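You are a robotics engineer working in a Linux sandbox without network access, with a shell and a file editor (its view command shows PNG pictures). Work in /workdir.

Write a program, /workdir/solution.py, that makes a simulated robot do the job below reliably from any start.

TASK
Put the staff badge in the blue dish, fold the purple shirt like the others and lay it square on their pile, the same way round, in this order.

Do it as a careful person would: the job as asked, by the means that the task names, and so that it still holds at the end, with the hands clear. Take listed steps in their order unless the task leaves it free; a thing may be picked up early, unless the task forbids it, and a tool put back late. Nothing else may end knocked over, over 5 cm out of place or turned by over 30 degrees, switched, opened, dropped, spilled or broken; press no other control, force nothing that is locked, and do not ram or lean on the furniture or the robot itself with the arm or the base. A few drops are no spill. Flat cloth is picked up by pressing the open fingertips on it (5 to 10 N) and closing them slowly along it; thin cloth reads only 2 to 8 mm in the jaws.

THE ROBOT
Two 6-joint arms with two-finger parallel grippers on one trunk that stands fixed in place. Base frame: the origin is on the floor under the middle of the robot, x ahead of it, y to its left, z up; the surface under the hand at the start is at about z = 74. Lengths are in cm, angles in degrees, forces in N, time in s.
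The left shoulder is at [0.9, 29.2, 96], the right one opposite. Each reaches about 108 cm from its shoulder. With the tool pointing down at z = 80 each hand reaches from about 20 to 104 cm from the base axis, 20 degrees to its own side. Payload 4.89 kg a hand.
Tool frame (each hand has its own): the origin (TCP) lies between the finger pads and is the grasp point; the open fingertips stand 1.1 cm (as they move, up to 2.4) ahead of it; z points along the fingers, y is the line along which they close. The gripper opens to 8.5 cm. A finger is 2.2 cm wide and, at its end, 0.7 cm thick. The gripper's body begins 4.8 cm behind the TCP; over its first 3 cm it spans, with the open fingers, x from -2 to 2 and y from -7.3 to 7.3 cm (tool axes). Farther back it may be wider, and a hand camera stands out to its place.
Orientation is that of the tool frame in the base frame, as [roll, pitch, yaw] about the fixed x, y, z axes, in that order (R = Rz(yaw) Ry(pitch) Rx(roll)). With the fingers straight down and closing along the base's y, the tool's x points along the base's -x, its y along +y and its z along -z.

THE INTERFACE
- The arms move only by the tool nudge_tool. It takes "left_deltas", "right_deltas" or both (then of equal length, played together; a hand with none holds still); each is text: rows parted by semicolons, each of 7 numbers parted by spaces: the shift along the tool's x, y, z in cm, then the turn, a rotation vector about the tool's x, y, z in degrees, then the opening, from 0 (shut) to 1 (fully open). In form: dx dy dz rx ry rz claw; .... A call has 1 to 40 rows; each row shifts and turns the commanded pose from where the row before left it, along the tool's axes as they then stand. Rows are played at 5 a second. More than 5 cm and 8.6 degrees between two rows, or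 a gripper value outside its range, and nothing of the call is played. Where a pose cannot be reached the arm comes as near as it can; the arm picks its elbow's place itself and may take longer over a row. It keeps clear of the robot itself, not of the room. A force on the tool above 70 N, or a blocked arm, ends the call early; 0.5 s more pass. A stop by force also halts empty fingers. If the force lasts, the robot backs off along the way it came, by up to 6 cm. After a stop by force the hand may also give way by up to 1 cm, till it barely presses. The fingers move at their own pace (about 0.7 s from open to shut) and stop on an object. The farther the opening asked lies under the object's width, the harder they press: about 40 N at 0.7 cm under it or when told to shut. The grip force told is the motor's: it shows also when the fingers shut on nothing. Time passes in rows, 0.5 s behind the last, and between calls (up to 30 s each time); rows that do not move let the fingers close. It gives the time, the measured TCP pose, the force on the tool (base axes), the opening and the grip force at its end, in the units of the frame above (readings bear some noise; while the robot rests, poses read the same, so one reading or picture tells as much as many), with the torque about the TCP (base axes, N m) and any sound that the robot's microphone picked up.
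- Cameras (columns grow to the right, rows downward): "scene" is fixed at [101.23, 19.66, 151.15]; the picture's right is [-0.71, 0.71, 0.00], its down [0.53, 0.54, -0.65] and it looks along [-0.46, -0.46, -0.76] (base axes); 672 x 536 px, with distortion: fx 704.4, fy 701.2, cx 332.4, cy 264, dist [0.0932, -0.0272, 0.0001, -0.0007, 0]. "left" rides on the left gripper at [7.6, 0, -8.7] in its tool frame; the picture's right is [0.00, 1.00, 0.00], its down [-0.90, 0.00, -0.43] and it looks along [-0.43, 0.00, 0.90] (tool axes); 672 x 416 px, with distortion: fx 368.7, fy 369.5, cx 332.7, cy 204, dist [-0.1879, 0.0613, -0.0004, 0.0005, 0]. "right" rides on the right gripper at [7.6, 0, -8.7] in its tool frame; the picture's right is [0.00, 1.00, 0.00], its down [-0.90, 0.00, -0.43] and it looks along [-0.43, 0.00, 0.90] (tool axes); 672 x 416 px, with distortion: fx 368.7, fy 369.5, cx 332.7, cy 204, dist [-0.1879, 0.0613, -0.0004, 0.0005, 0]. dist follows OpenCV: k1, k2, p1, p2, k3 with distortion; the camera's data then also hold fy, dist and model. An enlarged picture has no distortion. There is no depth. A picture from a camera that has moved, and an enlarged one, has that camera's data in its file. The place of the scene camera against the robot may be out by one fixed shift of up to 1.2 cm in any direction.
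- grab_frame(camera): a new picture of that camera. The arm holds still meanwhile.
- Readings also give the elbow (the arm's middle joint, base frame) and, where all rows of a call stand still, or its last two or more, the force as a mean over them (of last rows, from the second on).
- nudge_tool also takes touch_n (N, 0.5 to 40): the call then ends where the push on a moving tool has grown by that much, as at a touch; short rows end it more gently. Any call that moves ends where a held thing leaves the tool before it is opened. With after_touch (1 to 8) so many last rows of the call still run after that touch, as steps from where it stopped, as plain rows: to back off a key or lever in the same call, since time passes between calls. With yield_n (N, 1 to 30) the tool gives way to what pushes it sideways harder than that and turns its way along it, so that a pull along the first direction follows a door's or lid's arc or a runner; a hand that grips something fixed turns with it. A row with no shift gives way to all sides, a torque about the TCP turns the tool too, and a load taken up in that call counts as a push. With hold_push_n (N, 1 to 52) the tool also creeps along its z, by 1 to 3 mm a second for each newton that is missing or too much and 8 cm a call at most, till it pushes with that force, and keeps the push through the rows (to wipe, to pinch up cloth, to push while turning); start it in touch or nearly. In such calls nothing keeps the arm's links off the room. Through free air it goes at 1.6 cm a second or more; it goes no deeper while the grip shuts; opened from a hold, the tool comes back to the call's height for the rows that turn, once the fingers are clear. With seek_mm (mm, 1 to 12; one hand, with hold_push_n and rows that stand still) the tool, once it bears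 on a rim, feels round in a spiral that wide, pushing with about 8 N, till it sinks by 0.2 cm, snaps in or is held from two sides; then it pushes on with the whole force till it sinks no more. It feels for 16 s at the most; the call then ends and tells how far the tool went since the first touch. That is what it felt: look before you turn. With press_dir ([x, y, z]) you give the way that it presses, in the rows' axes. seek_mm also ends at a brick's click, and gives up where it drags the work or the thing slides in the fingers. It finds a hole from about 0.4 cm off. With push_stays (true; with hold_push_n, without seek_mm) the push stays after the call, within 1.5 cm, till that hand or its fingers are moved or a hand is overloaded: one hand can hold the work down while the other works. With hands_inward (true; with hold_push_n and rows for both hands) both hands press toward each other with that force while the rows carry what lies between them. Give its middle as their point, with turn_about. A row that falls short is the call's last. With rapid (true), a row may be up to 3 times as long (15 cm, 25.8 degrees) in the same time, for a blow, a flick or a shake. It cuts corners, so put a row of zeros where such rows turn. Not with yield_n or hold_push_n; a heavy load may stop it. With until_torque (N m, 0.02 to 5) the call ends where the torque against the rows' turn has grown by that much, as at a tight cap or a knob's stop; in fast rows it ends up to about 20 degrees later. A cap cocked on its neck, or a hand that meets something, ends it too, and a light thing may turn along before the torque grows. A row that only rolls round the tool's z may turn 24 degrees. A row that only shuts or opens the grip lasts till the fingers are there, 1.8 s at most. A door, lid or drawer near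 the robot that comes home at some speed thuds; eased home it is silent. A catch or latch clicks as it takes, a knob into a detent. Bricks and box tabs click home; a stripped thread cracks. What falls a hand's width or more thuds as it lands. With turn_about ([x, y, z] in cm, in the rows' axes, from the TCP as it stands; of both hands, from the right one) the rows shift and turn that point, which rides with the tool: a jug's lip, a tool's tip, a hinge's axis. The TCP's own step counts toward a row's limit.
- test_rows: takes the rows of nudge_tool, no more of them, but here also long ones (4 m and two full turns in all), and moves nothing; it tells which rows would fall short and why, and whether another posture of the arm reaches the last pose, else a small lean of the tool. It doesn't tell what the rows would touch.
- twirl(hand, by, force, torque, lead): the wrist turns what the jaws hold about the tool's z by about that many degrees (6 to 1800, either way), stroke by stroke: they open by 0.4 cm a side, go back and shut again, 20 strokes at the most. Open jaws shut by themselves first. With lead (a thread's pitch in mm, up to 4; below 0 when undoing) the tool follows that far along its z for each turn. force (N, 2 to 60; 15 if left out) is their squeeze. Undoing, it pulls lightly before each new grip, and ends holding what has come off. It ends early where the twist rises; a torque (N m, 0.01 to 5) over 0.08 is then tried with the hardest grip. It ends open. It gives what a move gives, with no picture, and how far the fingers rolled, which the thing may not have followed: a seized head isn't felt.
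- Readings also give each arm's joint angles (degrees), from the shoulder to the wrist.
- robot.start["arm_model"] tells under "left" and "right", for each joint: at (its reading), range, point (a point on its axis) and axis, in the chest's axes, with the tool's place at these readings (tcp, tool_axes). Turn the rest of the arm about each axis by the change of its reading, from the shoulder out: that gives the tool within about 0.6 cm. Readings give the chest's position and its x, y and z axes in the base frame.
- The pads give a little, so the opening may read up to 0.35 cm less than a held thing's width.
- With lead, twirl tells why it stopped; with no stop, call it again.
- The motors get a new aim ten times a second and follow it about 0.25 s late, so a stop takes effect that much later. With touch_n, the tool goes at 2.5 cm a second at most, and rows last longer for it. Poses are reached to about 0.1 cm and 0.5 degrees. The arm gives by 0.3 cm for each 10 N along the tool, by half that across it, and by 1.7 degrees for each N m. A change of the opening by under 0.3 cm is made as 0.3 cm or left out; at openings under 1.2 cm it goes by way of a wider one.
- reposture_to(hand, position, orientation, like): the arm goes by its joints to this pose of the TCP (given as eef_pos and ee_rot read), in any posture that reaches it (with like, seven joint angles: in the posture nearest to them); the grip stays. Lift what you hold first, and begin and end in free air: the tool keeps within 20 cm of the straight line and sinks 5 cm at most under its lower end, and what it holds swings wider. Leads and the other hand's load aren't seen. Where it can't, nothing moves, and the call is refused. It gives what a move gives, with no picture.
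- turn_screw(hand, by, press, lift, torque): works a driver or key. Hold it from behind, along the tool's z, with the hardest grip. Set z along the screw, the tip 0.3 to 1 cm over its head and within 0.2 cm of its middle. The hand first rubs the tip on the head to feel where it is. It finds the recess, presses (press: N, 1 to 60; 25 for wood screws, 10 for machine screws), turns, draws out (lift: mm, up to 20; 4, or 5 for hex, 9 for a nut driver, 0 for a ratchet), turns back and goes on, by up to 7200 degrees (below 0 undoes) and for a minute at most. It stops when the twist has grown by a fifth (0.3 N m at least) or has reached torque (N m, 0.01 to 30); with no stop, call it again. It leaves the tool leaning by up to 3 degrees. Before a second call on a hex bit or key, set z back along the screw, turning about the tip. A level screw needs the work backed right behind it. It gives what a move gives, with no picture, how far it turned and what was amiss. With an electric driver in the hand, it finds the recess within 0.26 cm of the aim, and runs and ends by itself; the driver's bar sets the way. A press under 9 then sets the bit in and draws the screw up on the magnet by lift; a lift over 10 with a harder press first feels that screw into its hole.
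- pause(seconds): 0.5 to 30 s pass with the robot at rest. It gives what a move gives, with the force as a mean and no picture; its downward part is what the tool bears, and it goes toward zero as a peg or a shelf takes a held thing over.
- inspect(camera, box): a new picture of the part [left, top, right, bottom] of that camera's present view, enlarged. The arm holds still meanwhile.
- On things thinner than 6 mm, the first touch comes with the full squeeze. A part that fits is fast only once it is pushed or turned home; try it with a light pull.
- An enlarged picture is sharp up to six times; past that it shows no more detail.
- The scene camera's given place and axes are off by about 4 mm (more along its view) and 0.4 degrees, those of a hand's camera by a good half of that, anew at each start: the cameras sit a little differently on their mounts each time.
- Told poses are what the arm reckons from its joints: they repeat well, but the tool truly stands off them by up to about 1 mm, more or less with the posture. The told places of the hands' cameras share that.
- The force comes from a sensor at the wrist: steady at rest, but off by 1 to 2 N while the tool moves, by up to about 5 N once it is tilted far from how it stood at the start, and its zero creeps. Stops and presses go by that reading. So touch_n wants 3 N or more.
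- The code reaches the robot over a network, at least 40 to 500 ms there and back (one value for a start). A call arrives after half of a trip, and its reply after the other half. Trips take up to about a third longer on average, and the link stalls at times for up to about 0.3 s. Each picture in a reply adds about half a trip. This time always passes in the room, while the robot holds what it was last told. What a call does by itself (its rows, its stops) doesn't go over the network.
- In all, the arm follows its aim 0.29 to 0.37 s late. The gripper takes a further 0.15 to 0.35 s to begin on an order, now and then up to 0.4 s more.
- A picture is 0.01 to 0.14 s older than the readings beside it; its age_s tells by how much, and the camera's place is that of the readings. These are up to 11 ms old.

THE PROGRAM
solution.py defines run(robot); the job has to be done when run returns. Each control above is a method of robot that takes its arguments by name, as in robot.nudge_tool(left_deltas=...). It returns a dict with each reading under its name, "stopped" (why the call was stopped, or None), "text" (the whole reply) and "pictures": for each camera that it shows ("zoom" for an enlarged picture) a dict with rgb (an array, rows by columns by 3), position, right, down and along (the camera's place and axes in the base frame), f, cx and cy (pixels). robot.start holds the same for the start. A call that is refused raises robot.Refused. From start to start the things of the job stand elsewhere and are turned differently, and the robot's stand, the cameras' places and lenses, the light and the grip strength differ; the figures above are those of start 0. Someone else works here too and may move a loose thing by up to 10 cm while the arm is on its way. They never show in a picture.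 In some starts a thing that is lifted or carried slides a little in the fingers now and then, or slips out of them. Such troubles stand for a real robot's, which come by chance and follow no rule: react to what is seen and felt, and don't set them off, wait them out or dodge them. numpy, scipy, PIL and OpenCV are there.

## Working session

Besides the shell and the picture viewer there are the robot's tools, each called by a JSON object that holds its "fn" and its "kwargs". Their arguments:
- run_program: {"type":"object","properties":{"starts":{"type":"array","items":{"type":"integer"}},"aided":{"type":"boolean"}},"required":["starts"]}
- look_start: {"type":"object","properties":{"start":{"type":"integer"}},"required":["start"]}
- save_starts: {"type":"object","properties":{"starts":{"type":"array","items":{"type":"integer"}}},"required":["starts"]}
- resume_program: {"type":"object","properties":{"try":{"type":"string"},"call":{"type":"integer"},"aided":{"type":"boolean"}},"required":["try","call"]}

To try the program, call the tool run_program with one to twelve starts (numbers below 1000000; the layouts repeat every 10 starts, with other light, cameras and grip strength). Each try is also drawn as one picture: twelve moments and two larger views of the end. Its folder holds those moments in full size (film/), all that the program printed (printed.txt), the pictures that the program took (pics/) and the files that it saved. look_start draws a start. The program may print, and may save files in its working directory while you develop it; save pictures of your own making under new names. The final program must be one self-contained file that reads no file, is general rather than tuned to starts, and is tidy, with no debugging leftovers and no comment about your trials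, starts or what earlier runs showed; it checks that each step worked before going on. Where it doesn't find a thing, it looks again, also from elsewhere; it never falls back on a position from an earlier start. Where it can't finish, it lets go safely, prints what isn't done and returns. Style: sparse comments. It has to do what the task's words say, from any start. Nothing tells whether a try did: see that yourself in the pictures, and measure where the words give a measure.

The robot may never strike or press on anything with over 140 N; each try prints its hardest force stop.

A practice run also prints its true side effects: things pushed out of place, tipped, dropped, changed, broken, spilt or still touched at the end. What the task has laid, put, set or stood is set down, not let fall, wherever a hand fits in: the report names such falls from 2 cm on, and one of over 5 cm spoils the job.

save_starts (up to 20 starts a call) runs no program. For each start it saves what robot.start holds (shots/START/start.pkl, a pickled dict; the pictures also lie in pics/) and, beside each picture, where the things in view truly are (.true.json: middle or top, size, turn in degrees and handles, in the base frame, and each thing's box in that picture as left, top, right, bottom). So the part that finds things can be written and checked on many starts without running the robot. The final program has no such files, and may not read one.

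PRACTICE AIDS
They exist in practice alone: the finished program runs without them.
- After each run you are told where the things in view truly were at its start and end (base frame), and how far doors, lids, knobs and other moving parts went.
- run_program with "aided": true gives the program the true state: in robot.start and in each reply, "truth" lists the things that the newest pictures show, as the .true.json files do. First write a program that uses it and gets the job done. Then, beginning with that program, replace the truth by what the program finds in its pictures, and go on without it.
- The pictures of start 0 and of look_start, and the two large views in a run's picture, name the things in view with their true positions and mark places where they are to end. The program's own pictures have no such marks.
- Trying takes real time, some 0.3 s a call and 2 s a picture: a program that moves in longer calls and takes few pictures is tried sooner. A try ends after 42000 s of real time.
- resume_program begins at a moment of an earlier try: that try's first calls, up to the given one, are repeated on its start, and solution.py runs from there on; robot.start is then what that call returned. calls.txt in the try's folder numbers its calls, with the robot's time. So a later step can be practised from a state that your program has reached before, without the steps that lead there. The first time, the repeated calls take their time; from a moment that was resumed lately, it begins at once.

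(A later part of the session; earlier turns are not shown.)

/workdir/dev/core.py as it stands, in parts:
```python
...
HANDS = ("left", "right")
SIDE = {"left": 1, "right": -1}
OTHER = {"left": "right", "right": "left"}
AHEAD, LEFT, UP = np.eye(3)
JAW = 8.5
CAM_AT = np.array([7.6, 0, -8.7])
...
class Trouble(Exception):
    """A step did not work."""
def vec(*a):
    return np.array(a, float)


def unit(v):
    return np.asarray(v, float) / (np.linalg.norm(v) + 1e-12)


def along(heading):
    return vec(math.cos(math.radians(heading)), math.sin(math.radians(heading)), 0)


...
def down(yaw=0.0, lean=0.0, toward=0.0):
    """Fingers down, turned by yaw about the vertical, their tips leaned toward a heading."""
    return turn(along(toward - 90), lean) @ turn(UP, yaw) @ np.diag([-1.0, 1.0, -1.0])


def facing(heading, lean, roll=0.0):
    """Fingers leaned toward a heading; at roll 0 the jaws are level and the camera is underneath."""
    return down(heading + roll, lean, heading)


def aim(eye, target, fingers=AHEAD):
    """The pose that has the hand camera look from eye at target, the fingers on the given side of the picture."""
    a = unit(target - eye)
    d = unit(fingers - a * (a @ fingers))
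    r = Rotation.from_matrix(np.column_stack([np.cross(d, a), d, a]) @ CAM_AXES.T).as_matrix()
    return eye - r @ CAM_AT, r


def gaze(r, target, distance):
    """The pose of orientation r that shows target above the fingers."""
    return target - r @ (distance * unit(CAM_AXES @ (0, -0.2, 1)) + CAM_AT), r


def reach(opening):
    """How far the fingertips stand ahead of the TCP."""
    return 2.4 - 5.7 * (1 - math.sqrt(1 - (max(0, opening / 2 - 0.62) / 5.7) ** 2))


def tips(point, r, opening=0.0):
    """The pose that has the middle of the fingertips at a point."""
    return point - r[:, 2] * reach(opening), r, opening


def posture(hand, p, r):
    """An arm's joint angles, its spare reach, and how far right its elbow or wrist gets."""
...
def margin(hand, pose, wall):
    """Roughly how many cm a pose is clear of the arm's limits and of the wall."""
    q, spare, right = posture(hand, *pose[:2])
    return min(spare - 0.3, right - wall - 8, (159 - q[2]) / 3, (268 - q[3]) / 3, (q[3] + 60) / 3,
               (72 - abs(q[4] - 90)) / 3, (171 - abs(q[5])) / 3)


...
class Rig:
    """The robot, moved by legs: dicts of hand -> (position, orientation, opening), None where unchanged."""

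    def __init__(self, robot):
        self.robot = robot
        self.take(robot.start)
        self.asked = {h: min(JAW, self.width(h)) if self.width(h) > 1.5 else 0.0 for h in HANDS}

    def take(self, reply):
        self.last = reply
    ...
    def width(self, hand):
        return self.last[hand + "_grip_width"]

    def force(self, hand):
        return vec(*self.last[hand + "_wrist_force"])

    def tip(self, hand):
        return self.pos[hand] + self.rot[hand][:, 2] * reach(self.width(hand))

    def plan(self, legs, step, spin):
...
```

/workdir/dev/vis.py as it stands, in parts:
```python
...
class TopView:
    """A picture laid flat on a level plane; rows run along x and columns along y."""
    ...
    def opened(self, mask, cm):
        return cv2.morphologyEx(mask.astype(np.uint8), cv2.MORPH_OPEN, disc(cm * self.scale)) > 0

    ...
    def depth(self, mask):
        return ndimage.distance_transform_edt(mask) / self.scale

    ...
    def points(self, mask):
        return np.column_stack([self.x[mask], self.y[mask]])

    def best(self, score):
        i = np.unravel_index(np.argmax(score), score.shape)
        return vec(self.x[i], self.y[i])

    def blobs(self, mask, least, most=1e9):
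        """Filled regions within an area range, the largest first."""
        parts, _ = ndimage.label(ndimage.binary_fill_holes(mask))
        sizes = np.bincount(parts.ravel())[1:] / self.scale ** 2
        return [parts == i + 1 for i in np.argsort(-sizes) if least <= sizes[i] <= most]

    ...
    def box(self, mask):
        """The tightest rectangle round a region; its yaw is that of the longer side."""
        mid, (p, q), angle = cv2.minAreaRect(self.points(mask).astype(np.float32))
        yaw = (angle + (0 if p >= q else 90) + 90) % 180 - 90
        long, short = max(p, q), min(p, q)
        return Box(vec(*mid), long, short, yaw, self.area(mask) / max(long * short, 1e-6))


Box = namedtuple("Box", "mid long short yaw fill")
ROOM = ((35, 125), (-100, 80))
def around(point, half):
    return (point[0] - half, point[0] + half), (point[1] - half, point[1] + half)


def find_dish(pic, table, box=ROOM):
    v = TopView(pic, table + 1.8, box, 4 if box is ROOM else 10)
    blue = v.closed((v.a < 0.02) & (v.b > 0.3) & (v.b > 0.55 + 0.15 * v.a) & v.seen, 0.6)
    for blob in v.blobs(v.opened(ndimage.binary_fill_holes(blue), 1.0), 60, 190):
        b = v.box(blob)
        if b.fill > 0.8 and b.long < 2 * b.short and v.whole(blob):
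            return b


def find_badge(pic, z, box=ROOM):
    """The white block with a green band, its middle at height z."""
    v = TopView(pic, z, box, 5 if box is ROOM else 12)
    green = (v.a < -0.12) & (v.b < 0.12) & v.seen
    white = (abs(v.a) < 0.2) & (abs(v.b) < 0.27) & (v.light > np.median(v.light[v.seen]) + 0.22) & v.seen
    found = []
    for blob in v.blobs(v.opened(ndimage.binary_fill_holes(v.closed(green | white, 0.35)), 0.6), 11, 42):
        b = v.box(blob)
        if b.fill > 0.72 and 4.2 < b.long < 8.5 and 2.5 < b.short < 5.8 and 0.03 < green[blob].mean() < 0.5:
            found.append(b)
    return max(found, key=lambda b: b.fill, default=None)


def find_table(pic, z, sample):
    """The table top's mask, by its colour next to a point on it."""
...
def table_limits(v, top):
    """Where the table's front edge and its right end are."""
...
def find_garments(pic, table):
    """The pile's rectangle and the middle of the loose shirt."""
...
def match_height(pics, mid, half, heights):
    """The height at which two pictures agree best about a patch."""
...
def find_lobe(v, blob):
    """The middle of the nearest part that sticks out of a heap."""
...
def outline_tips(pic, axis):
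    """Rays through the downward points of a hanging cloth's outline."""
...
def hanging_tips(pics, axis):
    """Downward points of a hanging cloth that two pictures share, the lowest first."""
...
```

```bash
cd /workdir/dev; python3 - <<'E'
s=open('vis.py').read()
s=s.replace('''        if b.fill > 0.72 and 4.2 < b.long < 8.5 and 2.5 < b.short < 5.8 and 0.03 < green[blob].mean() < 0.5:
            found.append(b)
    return max(found, key=lambda b: b.fill, default=None)''','''        if b.fill > 0.72 and 4.2 < b.long < 8.5 and b.short < 5.8 and (0.03 < green[blob].mean() < 0.5 or plain):
            found.append(b)
    return max(found, key=lambda b: b.fill, default=None)''')
s=s.replace("def find_badge(pic, z, box=ROOM):","def find_badge(pic, z, box, plain=False):")
s=s.replace("v = TopView(pic, z, box, 5 if box is ROOM else 12)","v = TopView(pic, z, box, 5 if box[1][1] - box[1][0] > 40 else 12)")
s=s.replace("def find_dish(pic, table, box=ROOM):","def find_dish(pic, table, box):")
s=s.replace("v = TopView(pic, table + 1.8, box, 4 if box is ROOM else 10)","v = TopView(pic, table + 1.8, box, 4 if box[1][1] - box[1][0] > 40 else 10)")
s=s.replace("0.6), 11, 42)","0.6), 8, 42)")
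open('vis.py','w').write(s)
E
cat > job.py <<'E'


def first(candidates, score):
    """The first candidate that scores above zero, or else the best."""
    candidates = list(candidates)
    return next((c for c in candidates if score(c) > 0), None) or max(candidates, key=score)


def within(inner, outer, slack):
    """Whether one rectangle lies inside another."""
    for axis, size in ((outer.yaw, outer.long), (outer.yaw + 90, outer.short)):
        a = math.radians(inner.yaw - axis)
        half = (inner.long * abs(math.cos(a)) + inner.short * abs(math.sin(a))) / 2
        if abs((inner.mid - outer.mid) @ along(axis)[:2]) + half > size / 2 + slack:
            return False
    return True


class Job(Rig):
    def note(self, *what):
        pass

    def clear(self, hand, *poses):
        return min(margin(hand, pose, self.wall) for pose in poses)

    def lookout(self, hand, shift=0.0):
        y = SIDE[hand] * 21 + shift
        return (*aim(vec(52, y, 136), vec(88, y, 74)), JAW)

    def survey(self):
        """Finds the pile, the table's limits and its height."""
        for shift in (0, 14, min(0, self.pos["right"][1] + 21) / 2):
            self.go({h: self.lookout(h, shift) for h in HANDS})
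            pics = [self.look(h) for h in HANDS]
            piles, heaps = zip(*(find_garments(p, 74) for p in pics))
            pile = piles[0] or piles[1]
            heap = heaps[0] if heaps[1] is None else heaps[1]
            if pile and heap is not None:
                break
        else:
            raise Trouble("the pile or the loose shirt is not in sight")
        self.pile_top = match_height(pics, pile.mid, 11, np.arange(68, 90, 0.25))[0]
        v, top = find_table(pics[0], self.pile_top - 3, heap)
        free = v.depth(top) * (np.hypot(v.x - 6, v.y - 42) < 86) * (v.y < pile.mid[1]) * (v.y > heap[1])
        spot = vec(*v.best(free), self.pile_top + 0.5)
        self.go({"left": tips(spot + 8 * UP, down())}, {"left": tips(spot, down())})
        if not self.go({"left": tips(spot - 12 * UP, down())}, step=0.4, touch_n=4):
            raise Trouble("the table was not felt")
        self.table = self.tip("left")[2] + 0.03 * self.force("left")[2]
        self.edge, end = table_limits(*find_table(pics[1], self.table, heap))
        self.wall = end - 0.3
        self.go({"left": (self.pos["left"] + 15 * UP,)},
                {"left": (*aim(vec(self.edge + 3, pile.mid[1], self.table + 54), vec(pile.mid[0] + 6, pile.mid[1], self.table)), JAW)})
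        pic = self.look("left")
        v = TopView(pic, self.pile_top - 0.5, around(pile.mid, 26))
        self.pile = v.box(v.blobs(v.cloth, 300)[0])
        self.edge = (self.edge + 0.3 + table_limits(*find_table(pic, self.table, heap))[0]) / 2
        self.heap = heap
        self.note("survey", self.table, self.edge, self.wall, self.pile_top, self.pile, heap)
        return pics

    def bench(self):
        return (self.edge + 0.5, self.edge + 55), (self.wall, self.pile.mid[1] - self.pile.short / 2)

    def find_small_things(self, pics):
        """The badge and the dish; looks afresh, and from elsewhere, while one is missing."""
        badge = dish = None
        for shift in (None, 0, -8, 10):
            if shift is not None:
                self.go({"right": (self.pos["right"] + UP * max(0, self.table + 22 - self.pos["right"][2]),)},
                        {"right": self.lookout("right", max(shift, self.wall + 46))})
                pics = [self.look(c) for c in ("scene", "left", "right")]
            for pic in reversed(pics):
                badge = badge or find_badge(pic, self.table + 0.8, self.bench(), plain=bool(shift))
                dish = dish or find_dish(pic, self.table, self.bench())
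            if badge and dish:
                return badge, dish
        raise Trouble("the badge or the dish is not in sight")

    def over_dish(self, dish, lean):
        """The badge goes across the dish, the fingers leaning toward the wall to keep the wrist off it."""
        heading = (dish.yaw + 90) % 180 - 180
        at = vec(*dish.mid, self.table + 1.3)
        if lean > 0:
            options = [facing(heading, lean + more, 180) for more in (0, 4, 8, 12)]
        else:
            options = [facing(heading, more - lean) for more in (0, 4, 8)]
        return first((tips(at, r, 3.4) for r in options), lambda pose: self.clear("right", pose))

    def badge_grip(self, badge, dish):
        """A leaning grip that suits both the badge and the dish."""
        def pose(lean, heading):
            return tips(vec(*badge.mid, self.table + 0.95), facing(heading, abs(lean), 180 * (lean > 0)), 3.4)

        options = [(sign * lean, badge.yaw + half) for sign in (1, -1) for lean in (30, 36, 20) for half in (0, 180)]
        lean, heading = first(options, lambda o: min(
            self.clear("right", pose(*o), gaze(pose(*o)[1], vec(*badge.mid, self.table), 27)),
            1 + self.clear("right", self.over_dish(dish, o[0])) - 10 * abs(
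                abs(self.over_dish(dish, o[0])[1][2, 2]) - math.cos(math.radians(o[0])))))
        return pose(lean, heading), lean

    def close_look(self, finder, z, thing, pose):
        """Looks at a thing from near, and follows it if it has been moved."""
        for _ in range(3):
            view = gaze(pose(thing)[1], vec(*thing.mid, self.table), 27)
            if self.go({"right": view}):
                return None, None
            pic = self.look("right")
            seen = finder(pic, z, around(thing.mid, 17))
            if seen is None or np.linalg.norm(seen.mid - thing.mid) < 3:
                return seen, pic
            thing = seen
        return None, None

    def take_badge(self, badge, dish):
        self.go({"right": (*gaze(self.badge_grip(badge, dish)[0][1], vec(*badge.mid, self.table), 27), 6.5)})
        badge, _ = self.close_look(lambda *a: find_badge(*a) or find_badge(*a, plain=True), self.table + 0.9, badge,
                                   lambda b: self.badge_grip(b, dish)[0])
        if badge is None:
            return None
        (p, r, _), lean = self.badge_grip(badge, dish)
        self.note("badge", badge, lean)
        self.go({"right": (p + 8 * UP, r, 5.8 if within(badge, dish, 3) else 6.5)}, {"right": (p + 2.5 * UP,)})
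        if self.go({"right": (p,)}, step=0.5, touch_n=7) and self.pos["right"][2] > p[2] + 1.2:
            return None
        self.go({"right": (None, None, 0.8)})
        return lean if 1.2 < self.width("right") < 4.2 else None

    def put_badge(self, dish, lean):
        """Gives the dish once the badge has been let go in it."""
        def held():
            return self.pos["right"] + self.rot["right"][:, 2] * reach(3.4)

        r = self.over_dish(dish, lean)[1]
        lane = vec(min(held()[0], self.edge + 10), (held()[1] + dish.mid[1]) / 2, self.table + 10)
        if self.go({"right": (self.pos["right"] + 5 * UP,), "step": 2.5}, {"right": tips(lane, r, 3.4)[:2]}):
            return None
        seen, pic = self.close_look(find_dish, self.table, dish, lambda d: self.over_dish(d, lean))
        if seen is None and self.width("right") > 1.2:
            seen = next(filter(None, (find_dish(self.look(c), self.table, self.bench()) for c in ("left", "scene"))), None)
            seen = dish if seen is None or np.linalg.norm(seen.mid - dish.mid) < 2.5 else seen
        if self.width("right") < 1.2:
            return None
        p, r, _ = self.over_dish(seen, lean)
        carried = pic and find_badge(pic, held()[2], around(held(), 7), plain=True)
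        self.note("dish", seen, carried, held())
        if carried:
            way = along(seen.yaw + 90)
            p = p - way * np.clip((vec(*carried.mid, 0) - held()) @ way, -1.5, 1.5)
        if self.go({"right": (p + 7 * UP, r)}, {"right": (p + 2.4 * UP,)}):
            return None
        self.go({"right": (p - UP,)}, step=0.4, touch_n=4)
        self.go({"right": (None, None, self.width("right") + 1.2)})
        self.go({"right": (self.pos["right"] + 4 * UP,), "step": 2}, {"right": (*gaze(r, vec(*seen.mid, self.table), 27), JAW)})
        return seen

    def stow_badge(self, pics):
        for _ in range(6):
            badge, self.dish = self.find_small_things(pics)
            lean = self.take_badge(badge, self.dish)
            dish = self.put_badge(self.dish, lean) if lean else None
            pics = []
            if dish:
                pic = self.look("right")
                self.dish = find_dish(pic, self.table, around(dish.mid, 17)) or dish
                badge = find_badge(pic, self.table + 1.3, around(dish.mid, 17), plain=True)
                self.note("placed", badge, self.dish)
                if badge and within(badge, self.dish, -0.2):
                    return
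            else:
                self.go({"right": (None, None, 6.5)})
        raise Trouble("the badge is not in the dish")

    def holding(self, *hands):
        return all(self.width(h) > 0.06 for h in hands)

    def pinch(self, grips, opening=4.5, lift=0.0):
        """Presses open fingertips on cloth and shuts them; grips maps a hand to a spot and an orientation."""
        low = {h: tips(vec(*spot, self.table + 0.3 + lift), r, opening) for h, (spot, r) in grips.items()}
        self.go({h: (p + 12 * UP, r, w) for h, (p, r, w) in low.items()}, {h: (p + 3 * UP,) for h, (p, _, _) in low.items()})
        self.go(low, step=0.5, touch_n=11)
        self.go({h: (self.pos[h] + 0.15 * UP, None, 0.0) for h in grips})
        return self.holding(*grips)

    def pick_shirt(self):
        x = min(self.heap[0] - 22, 66)
        y = max(self.heap[1] + 8, self.wall + 26)
        self.go({"right": (self.pos["right"] + vec(0, 6, 6),)},
                {"right": (*aim(vec(x, y, self.table + 48), vec(self.heap[0] + 3, y, self.table)), JAW)})
        v = TopView(self.look("right"), self.table + 1.5, self.bench())
        blob = v.blobs(v.opened(v.cloth, 0.5), 150)[0]
        spots = find_lobe(v, blob)
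        spot = spots[0] + 1.3 * unit(spots[0] - v.points(blob).mean(0))
        self.note("lobes", spots, spot)
        self.go({"left": self.watch("left", 30)})
        return self.pinch({"right": (spot, down())})

    def hang_axis(self, holder):
        return vec(66, SIDE[holder] * 10 + 3)

    def watch(self, hand, bearing):
        r = facing(-SIDE[hand] * bearing, 60)
        eye = vec(*self.hang_axis(OTHER[hand]), self.table + 43) - 38 * along(-SIDE[hand] * bearing)
        return eye - r @ CAM_AT, r, JAW

    def hang(self, hand):
        """Lifts the shirt clear and gives the points that hang lowest."""
        other, axis = OTHER[hand], self.hang_axis(hand)
        stopped = self.go({hand: (self.pos[hand] + vec(-5, 0, 35), facing(-SIDE[hand] * 20, 30)), other: self.watch(other, 80)},
                          {hand: tips(vec(*axis, self.table + 96), facing(-SIDE[hand] * 20, 90))}, {"rows": 3})
        if stopped or not self.holding(hand):
            return []
        pics = [self.look(other)]
        self.go({other: self.watch(other, 30)})
        ends = hanging_tips(pics + [self.look(other)], axis)
        self.note("tips", ends)
        return ends

    def catch(self, hand, tip, heading):
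        """Takes a hanging end in the air."""
        r = facing(heading, 60)
        p = tip + 4.2 * UP + 0.7 * along(heading)
        self.go({hand: (p - 11 * r[:, 2], r, JAW)})
        pic = self.look(hand)
        across = along(heading + 90)
        seen = [pic["position"] + d * ((tip - pic["position"]) @ along(heading)) / (d @ along(heading))
                for d in outline_tips(pic, tip[:2])]
        off = min((s - tip for s in seen), key=np.linalg.norm, default=0 * tip)
        self.note("catch", tip, heading, off)
        if np.linalg.norm(off) < 4:
            p = p + across * (off @ across)
        self.go({hand: (p - 6 * r[:, 2],)}, {hand: (p,)}, step=3)
        self.go({hand: (p + 0.4 * r[:, 2], None, 0.0)}, {"rows": 4})
        return self.holding(hand)

    def pair(self, x, z, half, rots, y=None, **leg):
        """A leg for both hands, their fingertips side by side; z counts from the table."""
        y = self.lane if y is None else y
        return {**{h: tips(vec(x, y + SIDE[h] * half, self.table + z), rots[h]) for h in HANDS}, **leg}

    def leaning(self, lean, spots, roll=0.0):
        """Both hands leaned ahead, each turned aside as far as the given places need."""
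        def score(hand, r):
            return self.clear(hand, *(tips(vec(x, self.lane + SIDE[hand] * half, self.table + z), r) for x, z, half in spots))

        return {h: first((facing(heading, lean, -SIDE[h] * roll) for heading in (0, -10, -20, 10, -30, -40, 20)),
                         lambda r: score(h, r)) for h in HANDS}

    def take_cuffs(self):
        if not self.pick_shirt():
            return False
        ends = self.hang("right")
        lobes = [p for p in ends[1:] if p[2] < ends[0][2] + 15]
        if not lobes:
            return False
        cuff = max(lobes, key=lambda p: np.linalg.norm((p - ends[0])[:2]))
        bearing = math.degrees(math.atan2(*(cuff - ends[0])[1::-1]))
        return self.catch("left", cuff, np.clip(bearing - 72, -75, 0))

    def choose_lane(self):
        pile = self.pile.mid[1] - self.pile.short / 2
        a = math.radians(self.dish.yaw)
        dish = self.dish.mid[1] + (self.dish.long * abs(math.sin(a)) + self.dish.short * abs(math.cos(a))) / 2
        self.lane = pile - np.clip((pile - dish) / 2, 24.5, 28.5)

    def lay_hem(self):
        """From the cuffs: lays the hem over the front edge and drops the rest behind it."""
        e = self.edge
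        rots = self.leaning(55, [(e - 8, 44, 35), (e + 20, 40, 35), (e + 12, 60, 35)])
        if self.go(self.pair(e + 12, 60, 31, rots)):
            return False
        self.go(self.pair(e + 12, 60, 38, rots), step=0.4, touch_n=3.5)
        half = (self.tip("left")[1] - self.tip("right")[1]) / 2 - 0.8
        self.note("span", 2 * half)
        if not self.holding(*HANDS):
            return False
        self.go(self.pair(e - 4, 58, half, rots), self.pair(e - 8, 56, half, rots, step=2), self.pair(e - 8, 44, half, rots, step=3))
        self.note("hem down")
        low = self.leaning(40, [(e + 31, 7, 21), (e + 30, 24, 30)])
        self.go(self.pair(e + 8, 44, half, rots), self.pair(e + 20, 39, half, rots), self.pair(e + 30, 24, half - 3, low),
                self.pair(e + 31, 7, 21, low))
        done = self.holding(*HANDS)
        self.go({h: (self.pos[h] + 0.5 * UP, None, 5.0) for h in HANDS}, {h: (self.pos[h] + 2 * UP,) for h in HANDS} | {"rows": 3},
                {h: (self.pos[h] + vec(-6, 0, 16),) for h in HANDS})
        return done

    def front_views(self, half):
        """Top views of the front edge, each hand looking at its own side of the shirt."""
        poses = {}
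        for h in HANDS:
            target = vec(self.edge, self.lane + SIDE[h] * (half - 8), self.table)
            poses[h] = (*aim(target + vec(-24, SIDE[h] * 4, 26), target, -SIDE[h] * LEFT), JAW)
        self.go(poses)
        return {h: TopView(self.look(h), self.table, ((self.edge - 16, self.edge + 14), (self.lane - 40, self.lane + 40)), 5)
                for h in HANDS}

    def overhang(self, v, hand, inset):
        """Where to take cloth that hangs over the edge: the y of a spot inside its corner, and how much hangs there."""
        lips = v.blobs(v.opened(v.cloth & (v.x < self.edge - 0.8), 0.3), 3)
        if not lips:
            return None
        y = SIDE[hand] * ((SIDE[hand] * v.y[lips[0]]).max() - inset)
        return y, self.edge - np.median(np.where(lips[0], v.x, self.edge)[:, abs(v.y[0] - y) < 1.2].min(0)) - 0.8

    def edge_grasp(self, lips):
        """Slides one finger under the hanging cloth and lifts it as the jaws shut."""
        legs = [{}, {}, {"step": 2.5}, {"rows": 8}]
        for h, (y, hang) in lips.items():
            def poses(r):
                normal = r[:, 1] * np.sign(r[2, 1])
                under = vec(self.edge - 0.6 - 1.1 * abs(r[0, 0]), y, self.table - min(hang + 0.9, 6.8)) + normal * JAW / 2
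                shut = vec(under[0] - 0.8 - max(0.2, hang - 3.3), y, self.table + 0.1)
                return tips(under + vec(-5, 0, 8), r, JAW), tips(under - 5 * AHEAD, r, JAW), tips(under, r, JAW), tips(shut, r)

            path = first((poses(facing(heading, 80, -SIDE[h] * 90)) for heading in (0, -10, 10, -20, 20, -30)),
                         lambda path: self.clear(h, *path))
            for leg, pose in zip(legs, path):
                leg[h] = pose
        self.go(*legs[:3])
        self.note("under")
        self.go(legs[3], {"rows": 3})
        self.note("edge grasp")
        return self.holding(*lips)

    def take_hem(self):
        views = self.front_views(23)
        lips = {h: self.overhang(views[h], h, 3.0) for h in HANDS}
        self.note("hem", lips)
        return all(lips.values()) and self.edge_grasp(lips)

    def lay_face_down(self):
        """From the hem: lays the shoulders over the front edge, chest down."""
        e = self.edge
        self.half = half = (self.tip("left")[1] - self.tip("right")[1]) / 2
        rots = self.leaning(60, [(e - 7, 52, half), (e + 4, 68, half), (e + 31, 24, half), (e + 24, 46, half)], 90)
        self.go({h: (self.pos[h] + vec(1, 0, 8),) for h in HANDS}, self.pair(e + 10, 30, half, rots), self.pair(e + 4, 67, half, rots))
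        self.note("hem hang")
        self.go(self.pair(e - 7, 66, half, rots, step=2.5), self.pair(e - 7, 52, half, rots, step=3))
        self.note("collar down")
        self.go(self.pair(e + 10, 52, half, rots), self.pair(e + 23, 46, half, rots), self.pair(e + 30, 28, half, rots))
        self.note("collar laid")
        return self.holding(*HANDS)
E
cat > hook.py <<'E'


import os, re, time, pickle
T0 = time.time()
np.set_printoptions(precision=1, suppress=True, linewidth=200)
def fmt(v):
    if isinstance(v, (float, np.floating)): return "%.1f" % v
    if isinstance(v, dict): return "{" + ", ".join("%s:%s" % (k, fmt(x)) for k, x in v.items()) + "}"
    if isinstance(v, (list, tuple, np.ndarray)): return "(" + " ".join(fmt(x) for x in v) + ")"
    return str(v)
NUM = re.findall(r"start(\d+)", os.getcwd())
NUM = int(NUM[-1]) if NUM else -1
KEEP = ("table", "edge", "wall", "pile_top", "pile", "heap", "dish", "lane", "half")
class Dev(Job):
    calls = 0
    def note(self, *what):
        s = " | ".join("%s %s w%.2f F%s" % (h[0], fmt(self.tip(h)), self.width(h), fmt(self.force(h))) for h in HANDS)
        print("#%d t%.0f r%.0f" % (self.calls, self.last["t"], time.time() - T0), " ".join(fmt(w) for w in what), "||", s, flush=True)
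        if what[0] in self.snap:
            self.look("scene"); self.shirt()
    snap = ()
    def shirt(self):
        for t in self.truth:
            if t["name"] == "purple work shirt":
                print("    true own", fmt(t["own_corners"]), "neck", fmt(t["neck"]), "top", t["top_z"], flush=True)
                return t
    def look(self, camera):
        self.calls += 1
        r = self.robot.grab_frame(camera=camera)
        self.truth = r.get("truth", [])
        pic = dict(r["pictures"][camera], on_hand=camera != "scene")
        return {**pic, **{k: vec(*pic[k]) for k in ("position", "right", "down", "along")}}
    def go(self, *legs, step=4.5, spin=8.0, **options):
        path = self.plan(legs, step, spin)
        self.calls += math.ceil(max(map(len, path.values())) / 40)
        for h, poses in path.items():
            m = [margin(h, p, getattr(self, "wall", -58.5)) for p in poses]
            if min(m) < -0.7:
                i = int(np.argmin(m)); q, sp, rt = posture(h, *poses[i][:2])
                print("    WARN #%d" % self.calls, h, "row %d/%d m %.1f" % (i, len(m), m[i]), fmt(poses[i][0]), fmt(q), "spare %.1f right %.1f" % (sp, rt))
        out = Job.go(self, *legs, step=step, spin=spin, **options)
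        if out and "as was asked" not in out: print("    STOP #%d" % self.calls, out[:110])
        elif not out:
            for h, poses in path.items():
                if np.linalg.norm(poses[-1][0] - self.pos[h]) > 0.9: print("    SHORT #%d" % self.calls, h, fmt(poses[-1][0]), fmt(self.pos[h]))
        return out
    def save(self):
        pickle.dump({k: (tuple(getattr(self, k)) if k in ("pile", "dish") else getattr(self, k)) for k in KEEP if hasattr(self, k)}, open("/workdir/tmp/state_%d.pkl" % NUM, "wb"))
    def load(self):
        for k, v in pickle.load(open("/workdir/tmp/state_%d.pkl" % NUM, "rb")).items():
            setattr(self, k, Box(*v) if k in ("pile", "dish") else v)
    def top_views(self):
        e = self.edge
        self.go({h: (*aim(vec(e, self.lane + SIDE[h] * 15, self.table + 52), vec(e + 24, self.lane + SIDE[h] * 11, self.table)), JAW) for h in HANDS})
        pics = {h: self.look(h) for h in HANDS}
        self.shirt()
        return pics
E
cat > x1.py <<'E'


def run(robot):
    j = Dev(robot)
    j.snap = ("tips", "span", "hem down", "hem", "under", "edge grasp", "hem hang", "collar down", "collar laid")
    j.stow_badge(j.survey())
    j.choose_lane(); j.save()
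    if not (j.take_cuffs() and j.lay_hem() and j.take_hem() and j.lay_face_down()):
        j.note("failed"); return
    j.save()
    e, half = j.edge, j.half
    rots = dict(j.rot)
    low = j.leaning(50, [(e + 4, 2, half)], 90)
    j.go(j.pair(e + 29, 24, half, rots), j.pair(e + 18, 16, half, low), j.pair(e + 5, 4, half, low), j.pair(e + 3, 2, half, low), step=3.5)
    j.note("hem laid")
    j.go({h: (j.pos[h] - 0.4 * j.rot[h][:, 2], None, 2.5) for h in HANDS}, {h: (j.pos[h] - 1.5 * j.rot[h][:, 2],) for h in HANDS} | {"rows": 3},
         {h: (j.pos[h] - 6 * j.rot[h][:, 2],) for h in HANDS})
    j.top_views()
    j.note("end")
E
cat core.py vis.py job.py hook.py x1.py > ../solution.py
cat > fake.py <<'E'
"""Kinematic stand-in: checks rows, reach and time, with vision replaced by known numbers."""
import sys, pickle, json, runpy, numpy as np
from scipy.spatial.transform import Rotation
class Fake:
    class Refused(Exception): pass
    def __init__(s, n):
        s.start = pickle.load(open(f"/workdir/shots/{n}/start.pkl", "rb"))
        s.things = {}
        for c in ("scene", "left", "right"):
            for t in json.load(open(f"/workdir/shots/{n}/pics/000_{c}.true.json"))["things"]: s.things.setdefault(t["name"], t)
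        s.off = np.array(s.things['purple work shirt']['centre'][:2]) - (84.8, -19.8)
        s.st = dict(s.start); s.t = 0; s.floor = 0.3
    def nudge_tool(s, **kw):
        st = dict(s.st); n = 0; st["stopped"] = None
        for h in ("left", "right"):
            if h + "_deltas" in kw:
                p = np.array(st[h + "_eef_pos"]); r = Rotation.from_euler("xyz", st[h + "_ee_rot"], degrees=True).as_matrix()
                rows = kw[h + "_deltas"].split(";"); n = len(rows); assert n <= 40
                k = 3 if kw.get("rapid") else 1
                for row in rows:
                    v = np.array(row.split(), float)
                    assert np.linalg.norm(v[:3]) <= 5 * k and (np.linalg.norm(v[3:6]) <= 8.6 * k) and 0 <= v[6] <= 1, row
                    p = p + r @ v[:3]; r = r @ Rotation.from_rotvec(v[3:6], degrees=True).as_matrix()
                st[h + "_eef_pos"] = list(p); st[h + "_ee_rot"] = list(Rotation.from_matrix(r).as_euler("xyz", degrees=True)); st[h + "_grip_width"] = max(s.floor, v[6] * 8.5)
        s.t += n * 0.2 + 0.9; st["t"] = s.t; s.st = st
        return st
    def grab_frame(s, camera): return s.start
    def pause(s, seconds): return s.st
E
cat > chk5.py <<'E'
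import sys, glob, numpy as np, io, contextlib
from fake import Fake
from cam import load
G={}; exec(open('/workdir/solution.py').read(),G); globals().update({k:v for k,v in G.items() if k!='load'})
for n in range(10):
    f=Fake(n); o=f.off
    class T(Dev):
        def survey(s):
            s.table=74; s.edge=59.9+o[0]; s.wall=-58.5+o[1]; s.pile_top=77.3; s.pile=Box(vec(79.2,29)+o,35.5,28.8,0,.9); s.heap=vec(84.8,-19.6)+o
            s.go({h:s.lookout(h) for h in HANDS}); f.floor=3.4
        def pick_shirt(s):
            f.floor=.3
            x = min(s.heap[0] - 22, 66); y = max(s.heap[1] + 8, s.wall + 26)
            s.go({"right": (s.pos["right"] + vec(0, 6, 6),)},{"right": (*aim(vec(x, y, s.table + 48), vec(s.heap[0] + 3, y, s.table)), JAW)})
            s.go({"left": s.watch("left", 30)})
            return s.pinch({"right": (vec(77.5,-9.5)+o, down())})
        def overhang(s,v,h,inset): return s.lane+SIDE[h]*20.3,4
        def save(s): pass
    b,d=f.things['staff badge'],f.things['dish']
    B=Box(vec(*b['centre'][:2]),5.6,3.4,b['yaw'],1); D=Box(vec(*d['top'][:2]),12,9,(d['yaw']+180)%180-90,1)
    def fb(pic,z,box,plain=False):
        if abs(z-75.3)<.01: return B._replace(mid=D.mid,yaw=D.yaw+90)
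        return B if z<76 else None
    G['find_badge']=fb; G['find_dish']=lambda *a:D
    G['hanging_tips']=lambda *a:[vec(60,-11,97),vec(74,-2,105.5)]; G['outline_tips']=lambda *a:[]
    G['Dev']=T
    buf=io.StringIO()
    with contextlib.redirect_stdout(buf): G['run'](f)
    L=buf.getvalue().split('\n')
    print(n,round(f.t),[l.split('||')[0] for l in L if ' badge' in l]); print('\n'.join(l for l in L if 'WARN' in l))
    if n==0: print('\n'.join(l[:170] for l in L))
E
python3 chk5.py
```

```text
Traceback (most recent call last):
  File "/workdir/dev/chk5.py", line 28, in <module>
    with contextlib.redirect_stdout(buf): G['run'](f)
                                          ~~~~~~~~^^^
  File "<string>", line 790, in run
  File "<string>", line 544, in stow_badge
  File "<string>", line 458, in find_small_things
TypeError: 'NoneType' object is not reversible
```

```bash
cd /workdir/dev; sed -i 's/for h in HANDS}); f.floor=3.4/for h in HANDS}); f.floor=3.4; return [1]/' chk5.py; python3 chk5.py
```

```text
Traceback (most recent call last):
  File "/workdir/dev/chk5.py", line 28, in <module>
    with contextlib.redirect_stdout(buf): G['run'](f)
                                          ~~~~~~~~^^^
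  File "<string>", line 792, in run
  File "<string>", line 654, in lay_hem
  File "<string>", line 631, in leaning
  File "<string>", line 391, in first
ValueError: The truth value of an array with more than one element is ambiguous. Use a.any() or a.all()
```

```bash
cd /workdir/dev; python3 - <<'E'
s=open('job.py').read()
s=s.replace('''    candidates = list(candidates)
    return next((c for c in candidates if score(c) > 0), None) or max(candidates, key=score)''','''    return max(candidates, key=lambda c: min(score(c), 0))''')
open('job.py','w').write(s)
E
cat core.py vis.py job.py hook.py x1.py > ../solution.py; python3 chk5.py
```

```text
0 98 ['#4 t8 r0 badge ((69.8 -3.2) 5.6 3.4 -46.0 1) 30 ']
    WARN #31 right row 17/18 m -1.2 (70.2 -50.1 135.4) (-14.4 0.2 85.9 140.1 102.8 9.1) spare 21.9 right -51.7
    WARN #33 right row 0/11 m -0.9 (66.2 -49.9 134.9) (-15.5 -5.5 92.0 140.7 101.8 8.4) spare 24.9 right -51.4
    WARN #35 right row 11/17 m -2.7 (88.5 -46.8 99.8) (-10.9 35.0 83.6 158.3 95.8 7.0) spare 20.8 right -53.2
    WARN #41 right row 7/10 m -2.4 (53.5 -33.2 73.5) (14.3 77.8 121.3 275.3 133.5 -80.4) spare 41.6 right -34.9
    WARN #43 right row 7/11 m -0.8 (55.8 -32.2 74.5) (15.0 75.0 119.3 270.3 134.1 -80.2) spare 40.3 right -33.9
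#4 t8 r0 badge ((69.8 -3.2) 5.6 3.4 -46.0 1) 30 || l (60.4 21.0 126.9) w8.50 F(0.0 0.0 0.0) | r (63.7 3.1 87.1) w6.50 F(0.0 0.0 0.0)
#10 t18 r0 dish ((75.6 -47.1) 12 9 -20.0 1) None (78.5 -39.2 86.7) || l (60.4 21.0 126.9) w8.50 F(0.0 0.0 0.0) | r (78.5 -39.2 86.7) w3.40 F(0.0 0.0 0.0)
#15 t26 r0 placed ((75.6 -47.1) 5.6 3.4 70.0 1) ((75.6 -47.1) 12 9 -20.0 1) || l (60.4 21.0 126.9) w8.50 F(0.0 0.0 0.0) | r (78.7 -38.6 87.7) w8.50 F(0.0 0.0 0.0)
#24 t45 r0 tips ((60.0 -11.0 97.0) (74.0 -2.0 105.5)) || l (43.7 5.9 118.7) w8.50 F(0.0 0.0 0.0) | r (66.0 -7.0 170.0) w0.30 F(0.0 0.0 0.0)
#27 t47 r0 catch (74.0 -2.0 105.5) -39.3 (0.0 -0.0 0.0) || l (67.9 3.0 114.7) w8.50 F(0.0 0.0 0.0) | r (66.0 -7.0 170.0) w0.30 F(0.0 0.0 0.0)
    WARN #31 right row 17/18 m -1.2 (70.2 -50.1 135.4) (-14.4 0.2 85.9 140.1 102.8 9.1) spare 21.9 right -51.7
#31 t59 r0 span 74.4 || l (71.9 24.9 134.0) w0.30 F(0.0 0.0 0.0) | r (71.9 -51.1 134.0) w0.30 F(0.0 0.0 0.0)
    WARN #33 right row 0/11 m -0.9 (66.2 -49.9 134.9) (-15.5 -5.5 92.0 140.7 101.8 8.4) spare 24.9 right -51.4
#33 t62 r0 hem down || l (51.9 24.1 118.0) w0.30 F(0.0 0.0 0.0) | r (51.9 -50.3 118.0) w0.30 F(0.0 0.0 0.0)
    WARN #35 right row 11/17 m -2.7 (88.5 -46.8 99.8) (-10.9 35.0 83.6 158.3 95.8 7.0) spare 20.8 right -53.2
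#39 t72 r0 hem {left:(7.2 4), right:(-33.4 4)} || l (43.9 1.9 91.4) w8.50 F(0.0 0.0 0.0) | r (43.9 -28.1 91.4) w8.50 F(0.0 0.0 0.0)
    WARN #41 right row 7/10 m -2.4 (53.5 -33.2 73.5) (14.3 77.8 121.3 275.3 133.5 -80.4) spare 41.6 right -34.9
#41 t75 r0 under || l (60.0 7.2 73.3) w8.50 F(0.0 0.0 0.0) | r (59.4 -33.8 73.3) w8.50 F(0.0 0.0 0.0)
    WARN #43 right row 7/11 m -0.8 (55.8 -32.2 74.5) (15.0 75.0 119.3 270.3 134.1 -80.2) spare 40.3 right -33.9
#43 t78 r0 edge grasp || l (58.5 7.2 74.1) w0.30 F(0.0 0.0 0.0) | r (57.9 -33.4 74.1) w0.30 F(0.0 0.0 0.0)
#45 t83 r0 hem hang || l (63.9 7.2 141.0) w0.30 F(0.0 0.0 0.0) | r (63.9 -33.4 141.0) w0.30 F(0.0 0.0 0.0)
#47 t86 r0 collar down || l (52.9 7.2 126.0) w0.30 F(0.0 0.0 0.0) | r (52.9 -33.4 126.0) w0.30 F(0.0 0.0 0.0)
#49 t89 r0 collar laid || l (89.9 7.2 102.0) w0.30 F(0.0 0.0 0.0) | r (89.9 -33.4 102.0) w0.30 F(0.0 0.0 0.0)
#51 t93 r0 hem laid || l (62.9 7.2 76.0) w0.30 F(0.0 0.0 0.0) | r (62.9 -33.4 76.0) w0.30 F(0.0 0.0 0.0)
#55 t98 r0 end || l (67.4 1.1 116.1) w8.50 F(0.0 0.0 0.0) | r (67.4 -27.3 116.1) w8.50 F(0.0 0.0 0.0)

1 100 ['#4 t9 r0 badge ((70.0 4.0) 5.6 3.4 -5.0 1) 30 ']
    WARN #31 right row 17/18 m -1.9 (70.2 -50.9 135.4) (-15.3 0.2 86.0 140.2 102.0 8.5) spare 21.9 right -52.4
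    WARN #33 right row 0/11 m -1.5 (66.2 -50.7 134.9) (-16.6 -5.5 92.1 140.8 101.0 7.8) spare 24.9 right -52.0
    WARN #35 right row 11/17 m -3.3 (88.5 -47.6 99.8) (-11.6 35.0 83.6 158.4 95.4 6.4) spare 20.8 right -53.8
    WARN #41 right row 7/10 m -2.8 (53.5 -34.0 73.5) (12.9 78.0 121.9 276.4 132.1 -80.8) spare 41.9 right -35.7
    WARN #43 right row 8/11 m -1.1 (55.8 -33.0 74.5) (13.7 75.2 119.8 271.3 132.9 -80.6) spare 40.6 right -34.7
2 98 ['#4 t8 r1 badge ((76.8 -7.5) 5.6 3.4 -28.0 1) 30 ']
    WARN #31 right row 17/18 m -1.0 (75.1 -52.6 135.4) (-19.7 5.3 80.7 141.0 90.2 0.2) spare 19.4 right -56.5
    WARN #35 right row 11/17 m -2.1 (93.4 -49.2 99.8) (-14.3 40.6 74.0 154.5 87.3 -3.3) spare 16.4 right -57.6
    WARN #41 right row 7/10 m -1.0 (58.5 -35.4 73.5) (8.8 76.4 117.3 270.9 128.1 -82.0) spare 39.1 right -37.1
3 100 ['#4 t9 r1 badge ((76.8 -11.8) 5.6 3.4 -6.0 1) 30 ']
    WARN #31 right row 17/18 m -1.4 (75.0 -62.6 135.4) (-34.0 7.3 78.0 137.9 70.6 -14.3) spare 18.2 right -66.9
    WARN #35 right row 11/17 m -2.7 (93.4 -59.1 99.8) (-23.9 42.2 70.7 150.3 74.9 -18.7) spare 15.0 right -68.2
    WARN #41 right row 7/10 m -3.7 (58.5 -45.1 73.5) (-8.4 78.1 121.7 279.1 111.2 -86.1) spare 41.8 right -48.1
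    WARN #43 right row 8/11 m -2.0 (60.8 -44.1 74.5) (-6.0 75.3 119.5 273.9 113.6 -85.6) spare 40.5 right -46.3
    WARN #45 right row 0/17 m -1.0 (61.3 -44.1 78.5) (-6.0 69.0 122.9 271.0 113.7 -85.6) spare 42.6 right -46.1
    WARN #53 left row 13/14 m -4.2 (72.4 -10.6 117.2) (28.1 58.2 0.0 59.6 85.8 28.1) spare -3.9 right 7.8
4 100 ['#4 t9 r1 badge ((66.2 -13.0) 5.6 3.4 -9.0 1) 30 ']
    WARN #35 right row 11/17 m -2.3 (88.4 -55.7 99.8) (-20.7 35.2 83.4 158.0 83.1 -8.2) spare 20.6 right -62.8
    WARN #41 right row 7/10 m -5.9 (53.5 -41.9 73.5) (-3.1 80.8 126.2 285.7 116.5 -85.0) spare 44.6 right -44.2
    WARN #43 right row 7/11 m -4.1 (55.8 -40.9 74.5) (-0.8 77.3 124.3 280.2 118.7 -84.5) spare 43.4 right -42.6
    WARN #45 right row 0/17 m -3.1 (56.3 -40.9 78.5) (-0.8 70.7 128.0 277.3 118.7 -84.5) spare 45.8 right -42.5
5 100 ['#4 t9 r1 badge ((69.8 -4.0) 5.6 3.4 -6.0 1) 30 ']
    WARN #35 right row 11/17 m -1.8 (88.5 -45.8 99.8) (-10.1 35.0 83.6 158.2 96.3 7.6) spare 20.8 right -52.3
    WARN #41 right row 7/10 m -2.0 (53.5 -32.3 73.5) (16.1 77.4 120.7 273.9 135.2 -79.8) spare 41.2 right -33.9
6 98 ['#4 t8 r1 badge ((75.8 -9.6) 5.6 3.4 -33.0 1) 30 ']
    WARN #35 right row 11/17 m -1.8 (88.5 -57.6 99.8) (-19.9 36.1 82.0 158.0 90.1 0.1) spare 20.0 right -62.3
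    WARN #41 right row 7/10 m -6.5 (53.5 -44.0 73.5) (-7.7 81.4 127.0 287.6 111.9 -85.9) spare 45.1 right -47.6
    WARN #43 right row 7/11 m -4.7 (55.8 -43.0 74.5) (-5.0 77.8 125.2 282.0 114.6 -85.4) spare 44.0 right -45.6
    WARN #45 right row 0/17 m -3.7 (56.3 -43.0 78.5) (-4.9 71.2 128.9 279.1 114.7 -85.4) spare 46.4 right -45.4
7 101 ['#4 t9 r2 badge ((72.7 -4.9) 5.6 3.4 -2.0 1) 30 ']
    WARN #31 right row 17/18 m -0.7 (75.2 -55.3 135.4) (-18.6 7.4 78.2 140.1 99.3 6.6) spare 18.3 right -56.2
    WARN #35 right row 11/17 m -2.3 (93.5 -52.0 99.8) (-14.2 41.6 72.2 153.7 93.7 4.4) spare 15.7 right -57.8
    WARN #41 right row 7/10 m -2.0 (58.5 -38.4 73.5) (3.7 76.9 118.9 273.9 123.1 -83.4) spare 40.1 right -40.0
    WARN #53 left row 13/14 m -0.9 (72.4 -4.0 117.2) (23.8 56.7 0.0 57.8 85.7 23.8) spare -0.6 right 14.2
8 100 ['#4 t9 r2 badge ((68.3 -11.7) 5.6 3.4 -20.0 1) 30 ']
    WARN #35 right row 11/17 m -1.6 (88.5 -57.4 99.8) (-19.7 36.0 82.0 158.0 90.2 0.2) spare 20.0 right -62.1
    WARN #41 right row 7/10 m -6.5 (53.5 -43.9 73.5) (-7.3 81.4 126.9 287.5 112.3 -85.9) spare 45.1 right -47.4
    WARN #43 right row 7/11 m -4.6 (55.8 -42.8 74.5) (-4.6 77.7 125.1 281.8 114.9 -85.3) spare 43.9 right -45.4
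    WARN #45 right row 0/17 m -3.7 (56.3 -42.8 78.5) (-4.6 71.1 128.9 279.0 115.0 -85.3) spare 46.3 right -45.2
9 101 ['#4 t9 r2 badge ((71.5 -3.0) 5.6 3.4 7.0 1) 30 ']
    WARN #35 right row 11/17 m -2.1 (88.4 -55.4 99.8) (-20.4 35.1 83.5 158.1 83.3 -8.0) spare 20.7 right -62.6
    WARN #41 right row 7/10 m -5.8 (53.5 -41.6 73.5) (-2.3 80.7 126.0 285.4 117.2 -84.8) spare 44.5 right -43.7
    WARN #43 right row 8/11 m -3.9 (55.8 -40.6 74.5) (-0.1 77.2 124.2 279.8 119.4 -84.3) spare 43.3 right -42.1
    WARN #45 right row 0/17 m -3.0 (56.3 -40.6 78.5) (-0.1 70.6 127.8 277.0 119.4 -84.3) spare 45.7 right -42.1
```

```bash
cd /workdir/dev; python3 - <<'E'
s=open('job.py').read()
old=s[s.index("    def edge_grasp"):s.index("    def take_hem")]
new='''    def edge_grasp(self, lips):
        """Slides one finger under the hanging cloth and lifts it as the jaws shut."""
        legs = [{}, {}, {"step": 2.5}, {"rows": 4}, {"rows": 4}]
        for h, (y, hang) in lips.items():
            def poses(r):
                normal = r[:, 1] * np.sign(r[2, 1])
                x = self.edge - 0.6 - 1.1 * abs(r[0, 0])
                under = vec(x, y, self.table - min(hang + 1.3, JAW * normal[2] - 1.5)) + normal * JAW / 2
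                shut = vec(x - max(0.2, hang - 3.6), y, self.table + 0.4)
                half = vec((under[0] + shut[0]) / 2, y, shut[2])
                return (tips(under + vec(-4, 0, 9), r, JAW), tips(under - vec(4, 0, 0), r, JAW), tips(under, r, JAW),
                        tips(half, r, JAW / 2), tips(shut, r))

            options = (facing(heading, lean, -SIDE[h] * 90) for lean in (70, 65, 60, 55) for heading in (0, -10, -20))
            for leg, pose in zip(legs, first(map(poses, options), lambda path: self.clear(h, *path))):
                leg[h] = pose
        self.go(*legs[:3])
        self.note("under")
        self.go(*legs[3:], {"rows": 3})
        self.note("edge grasp")
        return self.holding(*lips)

'''
s=s.replace(old,new)
s=s.replace("low = self.leaning(40, [(e + 31, 7, 21), (e + 30, 24, 30)])","low = self.leaning(45, [(e + 31, 7, 21), (e + 30, 24, half - 3)])")
s=s.replace("rots = self.leaning(55, [(e - 8, 44, 35), (e + 20, 40, 35), (e + 12, 60, 35)])","rots = self.leaning(55, [(e - 8, 44, 36), (e + 20, 40, 36), (e + 12, 60, 37)])")
s=s.replace('''    def survey(self):''','''    def overhead(self, hand, x, y, height=50):
        """A view down on a spot of the table, from as near above it as the arm allows."""
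        views = (aim(vec(x - back, y, self.table + height), vec(x + 5, y, self.table)) for back in range(14, 42, 2))
        return (*first(views, lambda pose: self.clear(hand, pose) - 1), JAW)

    def survey(self):''')
s=s.replace('''{"left": (*aim(vec(self.edge + 3, pile.mid[1], self.table + 54), vec(pile.mid[0] + 6, pile.mid[1], self.table)), JAW)})''','''{"left": self.overhead("left", *pile.mid, 54)})''')
s=s.replace('''        x = min(self.heap[0] - 22, 66)
        y = max(self.heap[1] + 8, self.wall + 26)
        self.go({"right": (self.pos["right"] + vec(0, 6, 6),)},
                {"right": (*aim(vec(x, y, self.table + 48), vec(self.heap[0] + 3, y, self.table)), JAW)})
''','''        self.go({"right": (self.pos["right"] + vec(0, 6, 6),)},
                {"right": self.overhead("right", self.heap[0] - 3, max(self.heap[1] + 8, self.wall + 26))})
''')
open('job.py','w').write(s)
s=open('hook.py').read()
s=s.replace("self.go({h: (*aim(vec(e, self.lane + SIDE[h] * 15, self.table + 52), vec(e + 24, self.lane + SIDE[h] * 11, self.table)), JAW) for h in HANDS})","self.go({h: self.overhead(h, e + 14, self.lane + SIDE[h] * 15, 52) for h in HANDS})")
open('hook.py','w').write(s)
s=open('chk5.py').read()
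s=s.replace('''            x = min(s.heap[0] - 22, 66); y = max(s.heap[1] + 8, s.wall + 26)
            s.go({"right": (s.pos["right"] + vec(0, 6, 6),)},{"right": (*aim(vec(x, y, s.table + 48), vec(s.heap[0] + 3, y, s.table)), JAW)})
''','''            s.go({"right": (s.pos["right"] + vec(0, 6, 6),)},{"right": s.overhead("right", s.heap[0] - 3, max(s.heap[1] + 8, s.wall + 26))})
''').replace("if n==0: print","if n==-1: print")
open('chk5.py','w').write(s)
E
cat core.py vis.py job.py hook.py x1.py > ../solution.py; python3 chk5.py
```

```text
0 98 ['#4 t8 r0 badge ((69.8 -3.2) 5.6 3.4 -46.0 1) 30 ']

1 100 ['#4 t9 r0 badge ((70.0 4.0) 5.6 3.4 -5.0 1) 30 ']

2 98 ['#4 t8 r1 badge ((76.8 -7.5) 5.6 3.4 -28.0 1) 30 ']

3 101 ['#4 t9 r1 badge ((76.8 -11.8) 5.6 3.4 -6.0 1) 30 ']

4 100 ['#4 t9 r1 badge ((66.2 -13.0) 5.6 3.4 -9.0 1) 30 ']
    WARN #35 right row 6/17 m -0.9 (78.1 -58.3 114.4) (-24.4 15.6 99.8 170.4 86.4 -2.5) spare 29.0 right -61.4
5 99 ['#4 t9 r1 badge ((69.8 -4.0) 5.6 3.4 -6.0 1) 30 ']

6 98 ['#4 t8 r1 badge ((75.8 -9.6) 5.6 3.4 -33.0 1) 30 ']

7 101 ['#4 t9 r2 badge ((72.7 -4.9) 5.6 3.4 -2.0 1) 30 ']
    WARN #31 right row 17/18 m -0.7 (75.2 -55.3 135.4) (-18.6 7.4 78.2 140.1 99.3 6.6) spare 18.3 right -56.2
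8 100 ['#4 t9 r2 badge ((68.3 -11.7) 5.6 3.4 -20.0 1) 30 ']

9 101 ['#4 t9 r2 badge ((71.5 -3.0) 5.6 3.4 7.0 1) 30 ']
```

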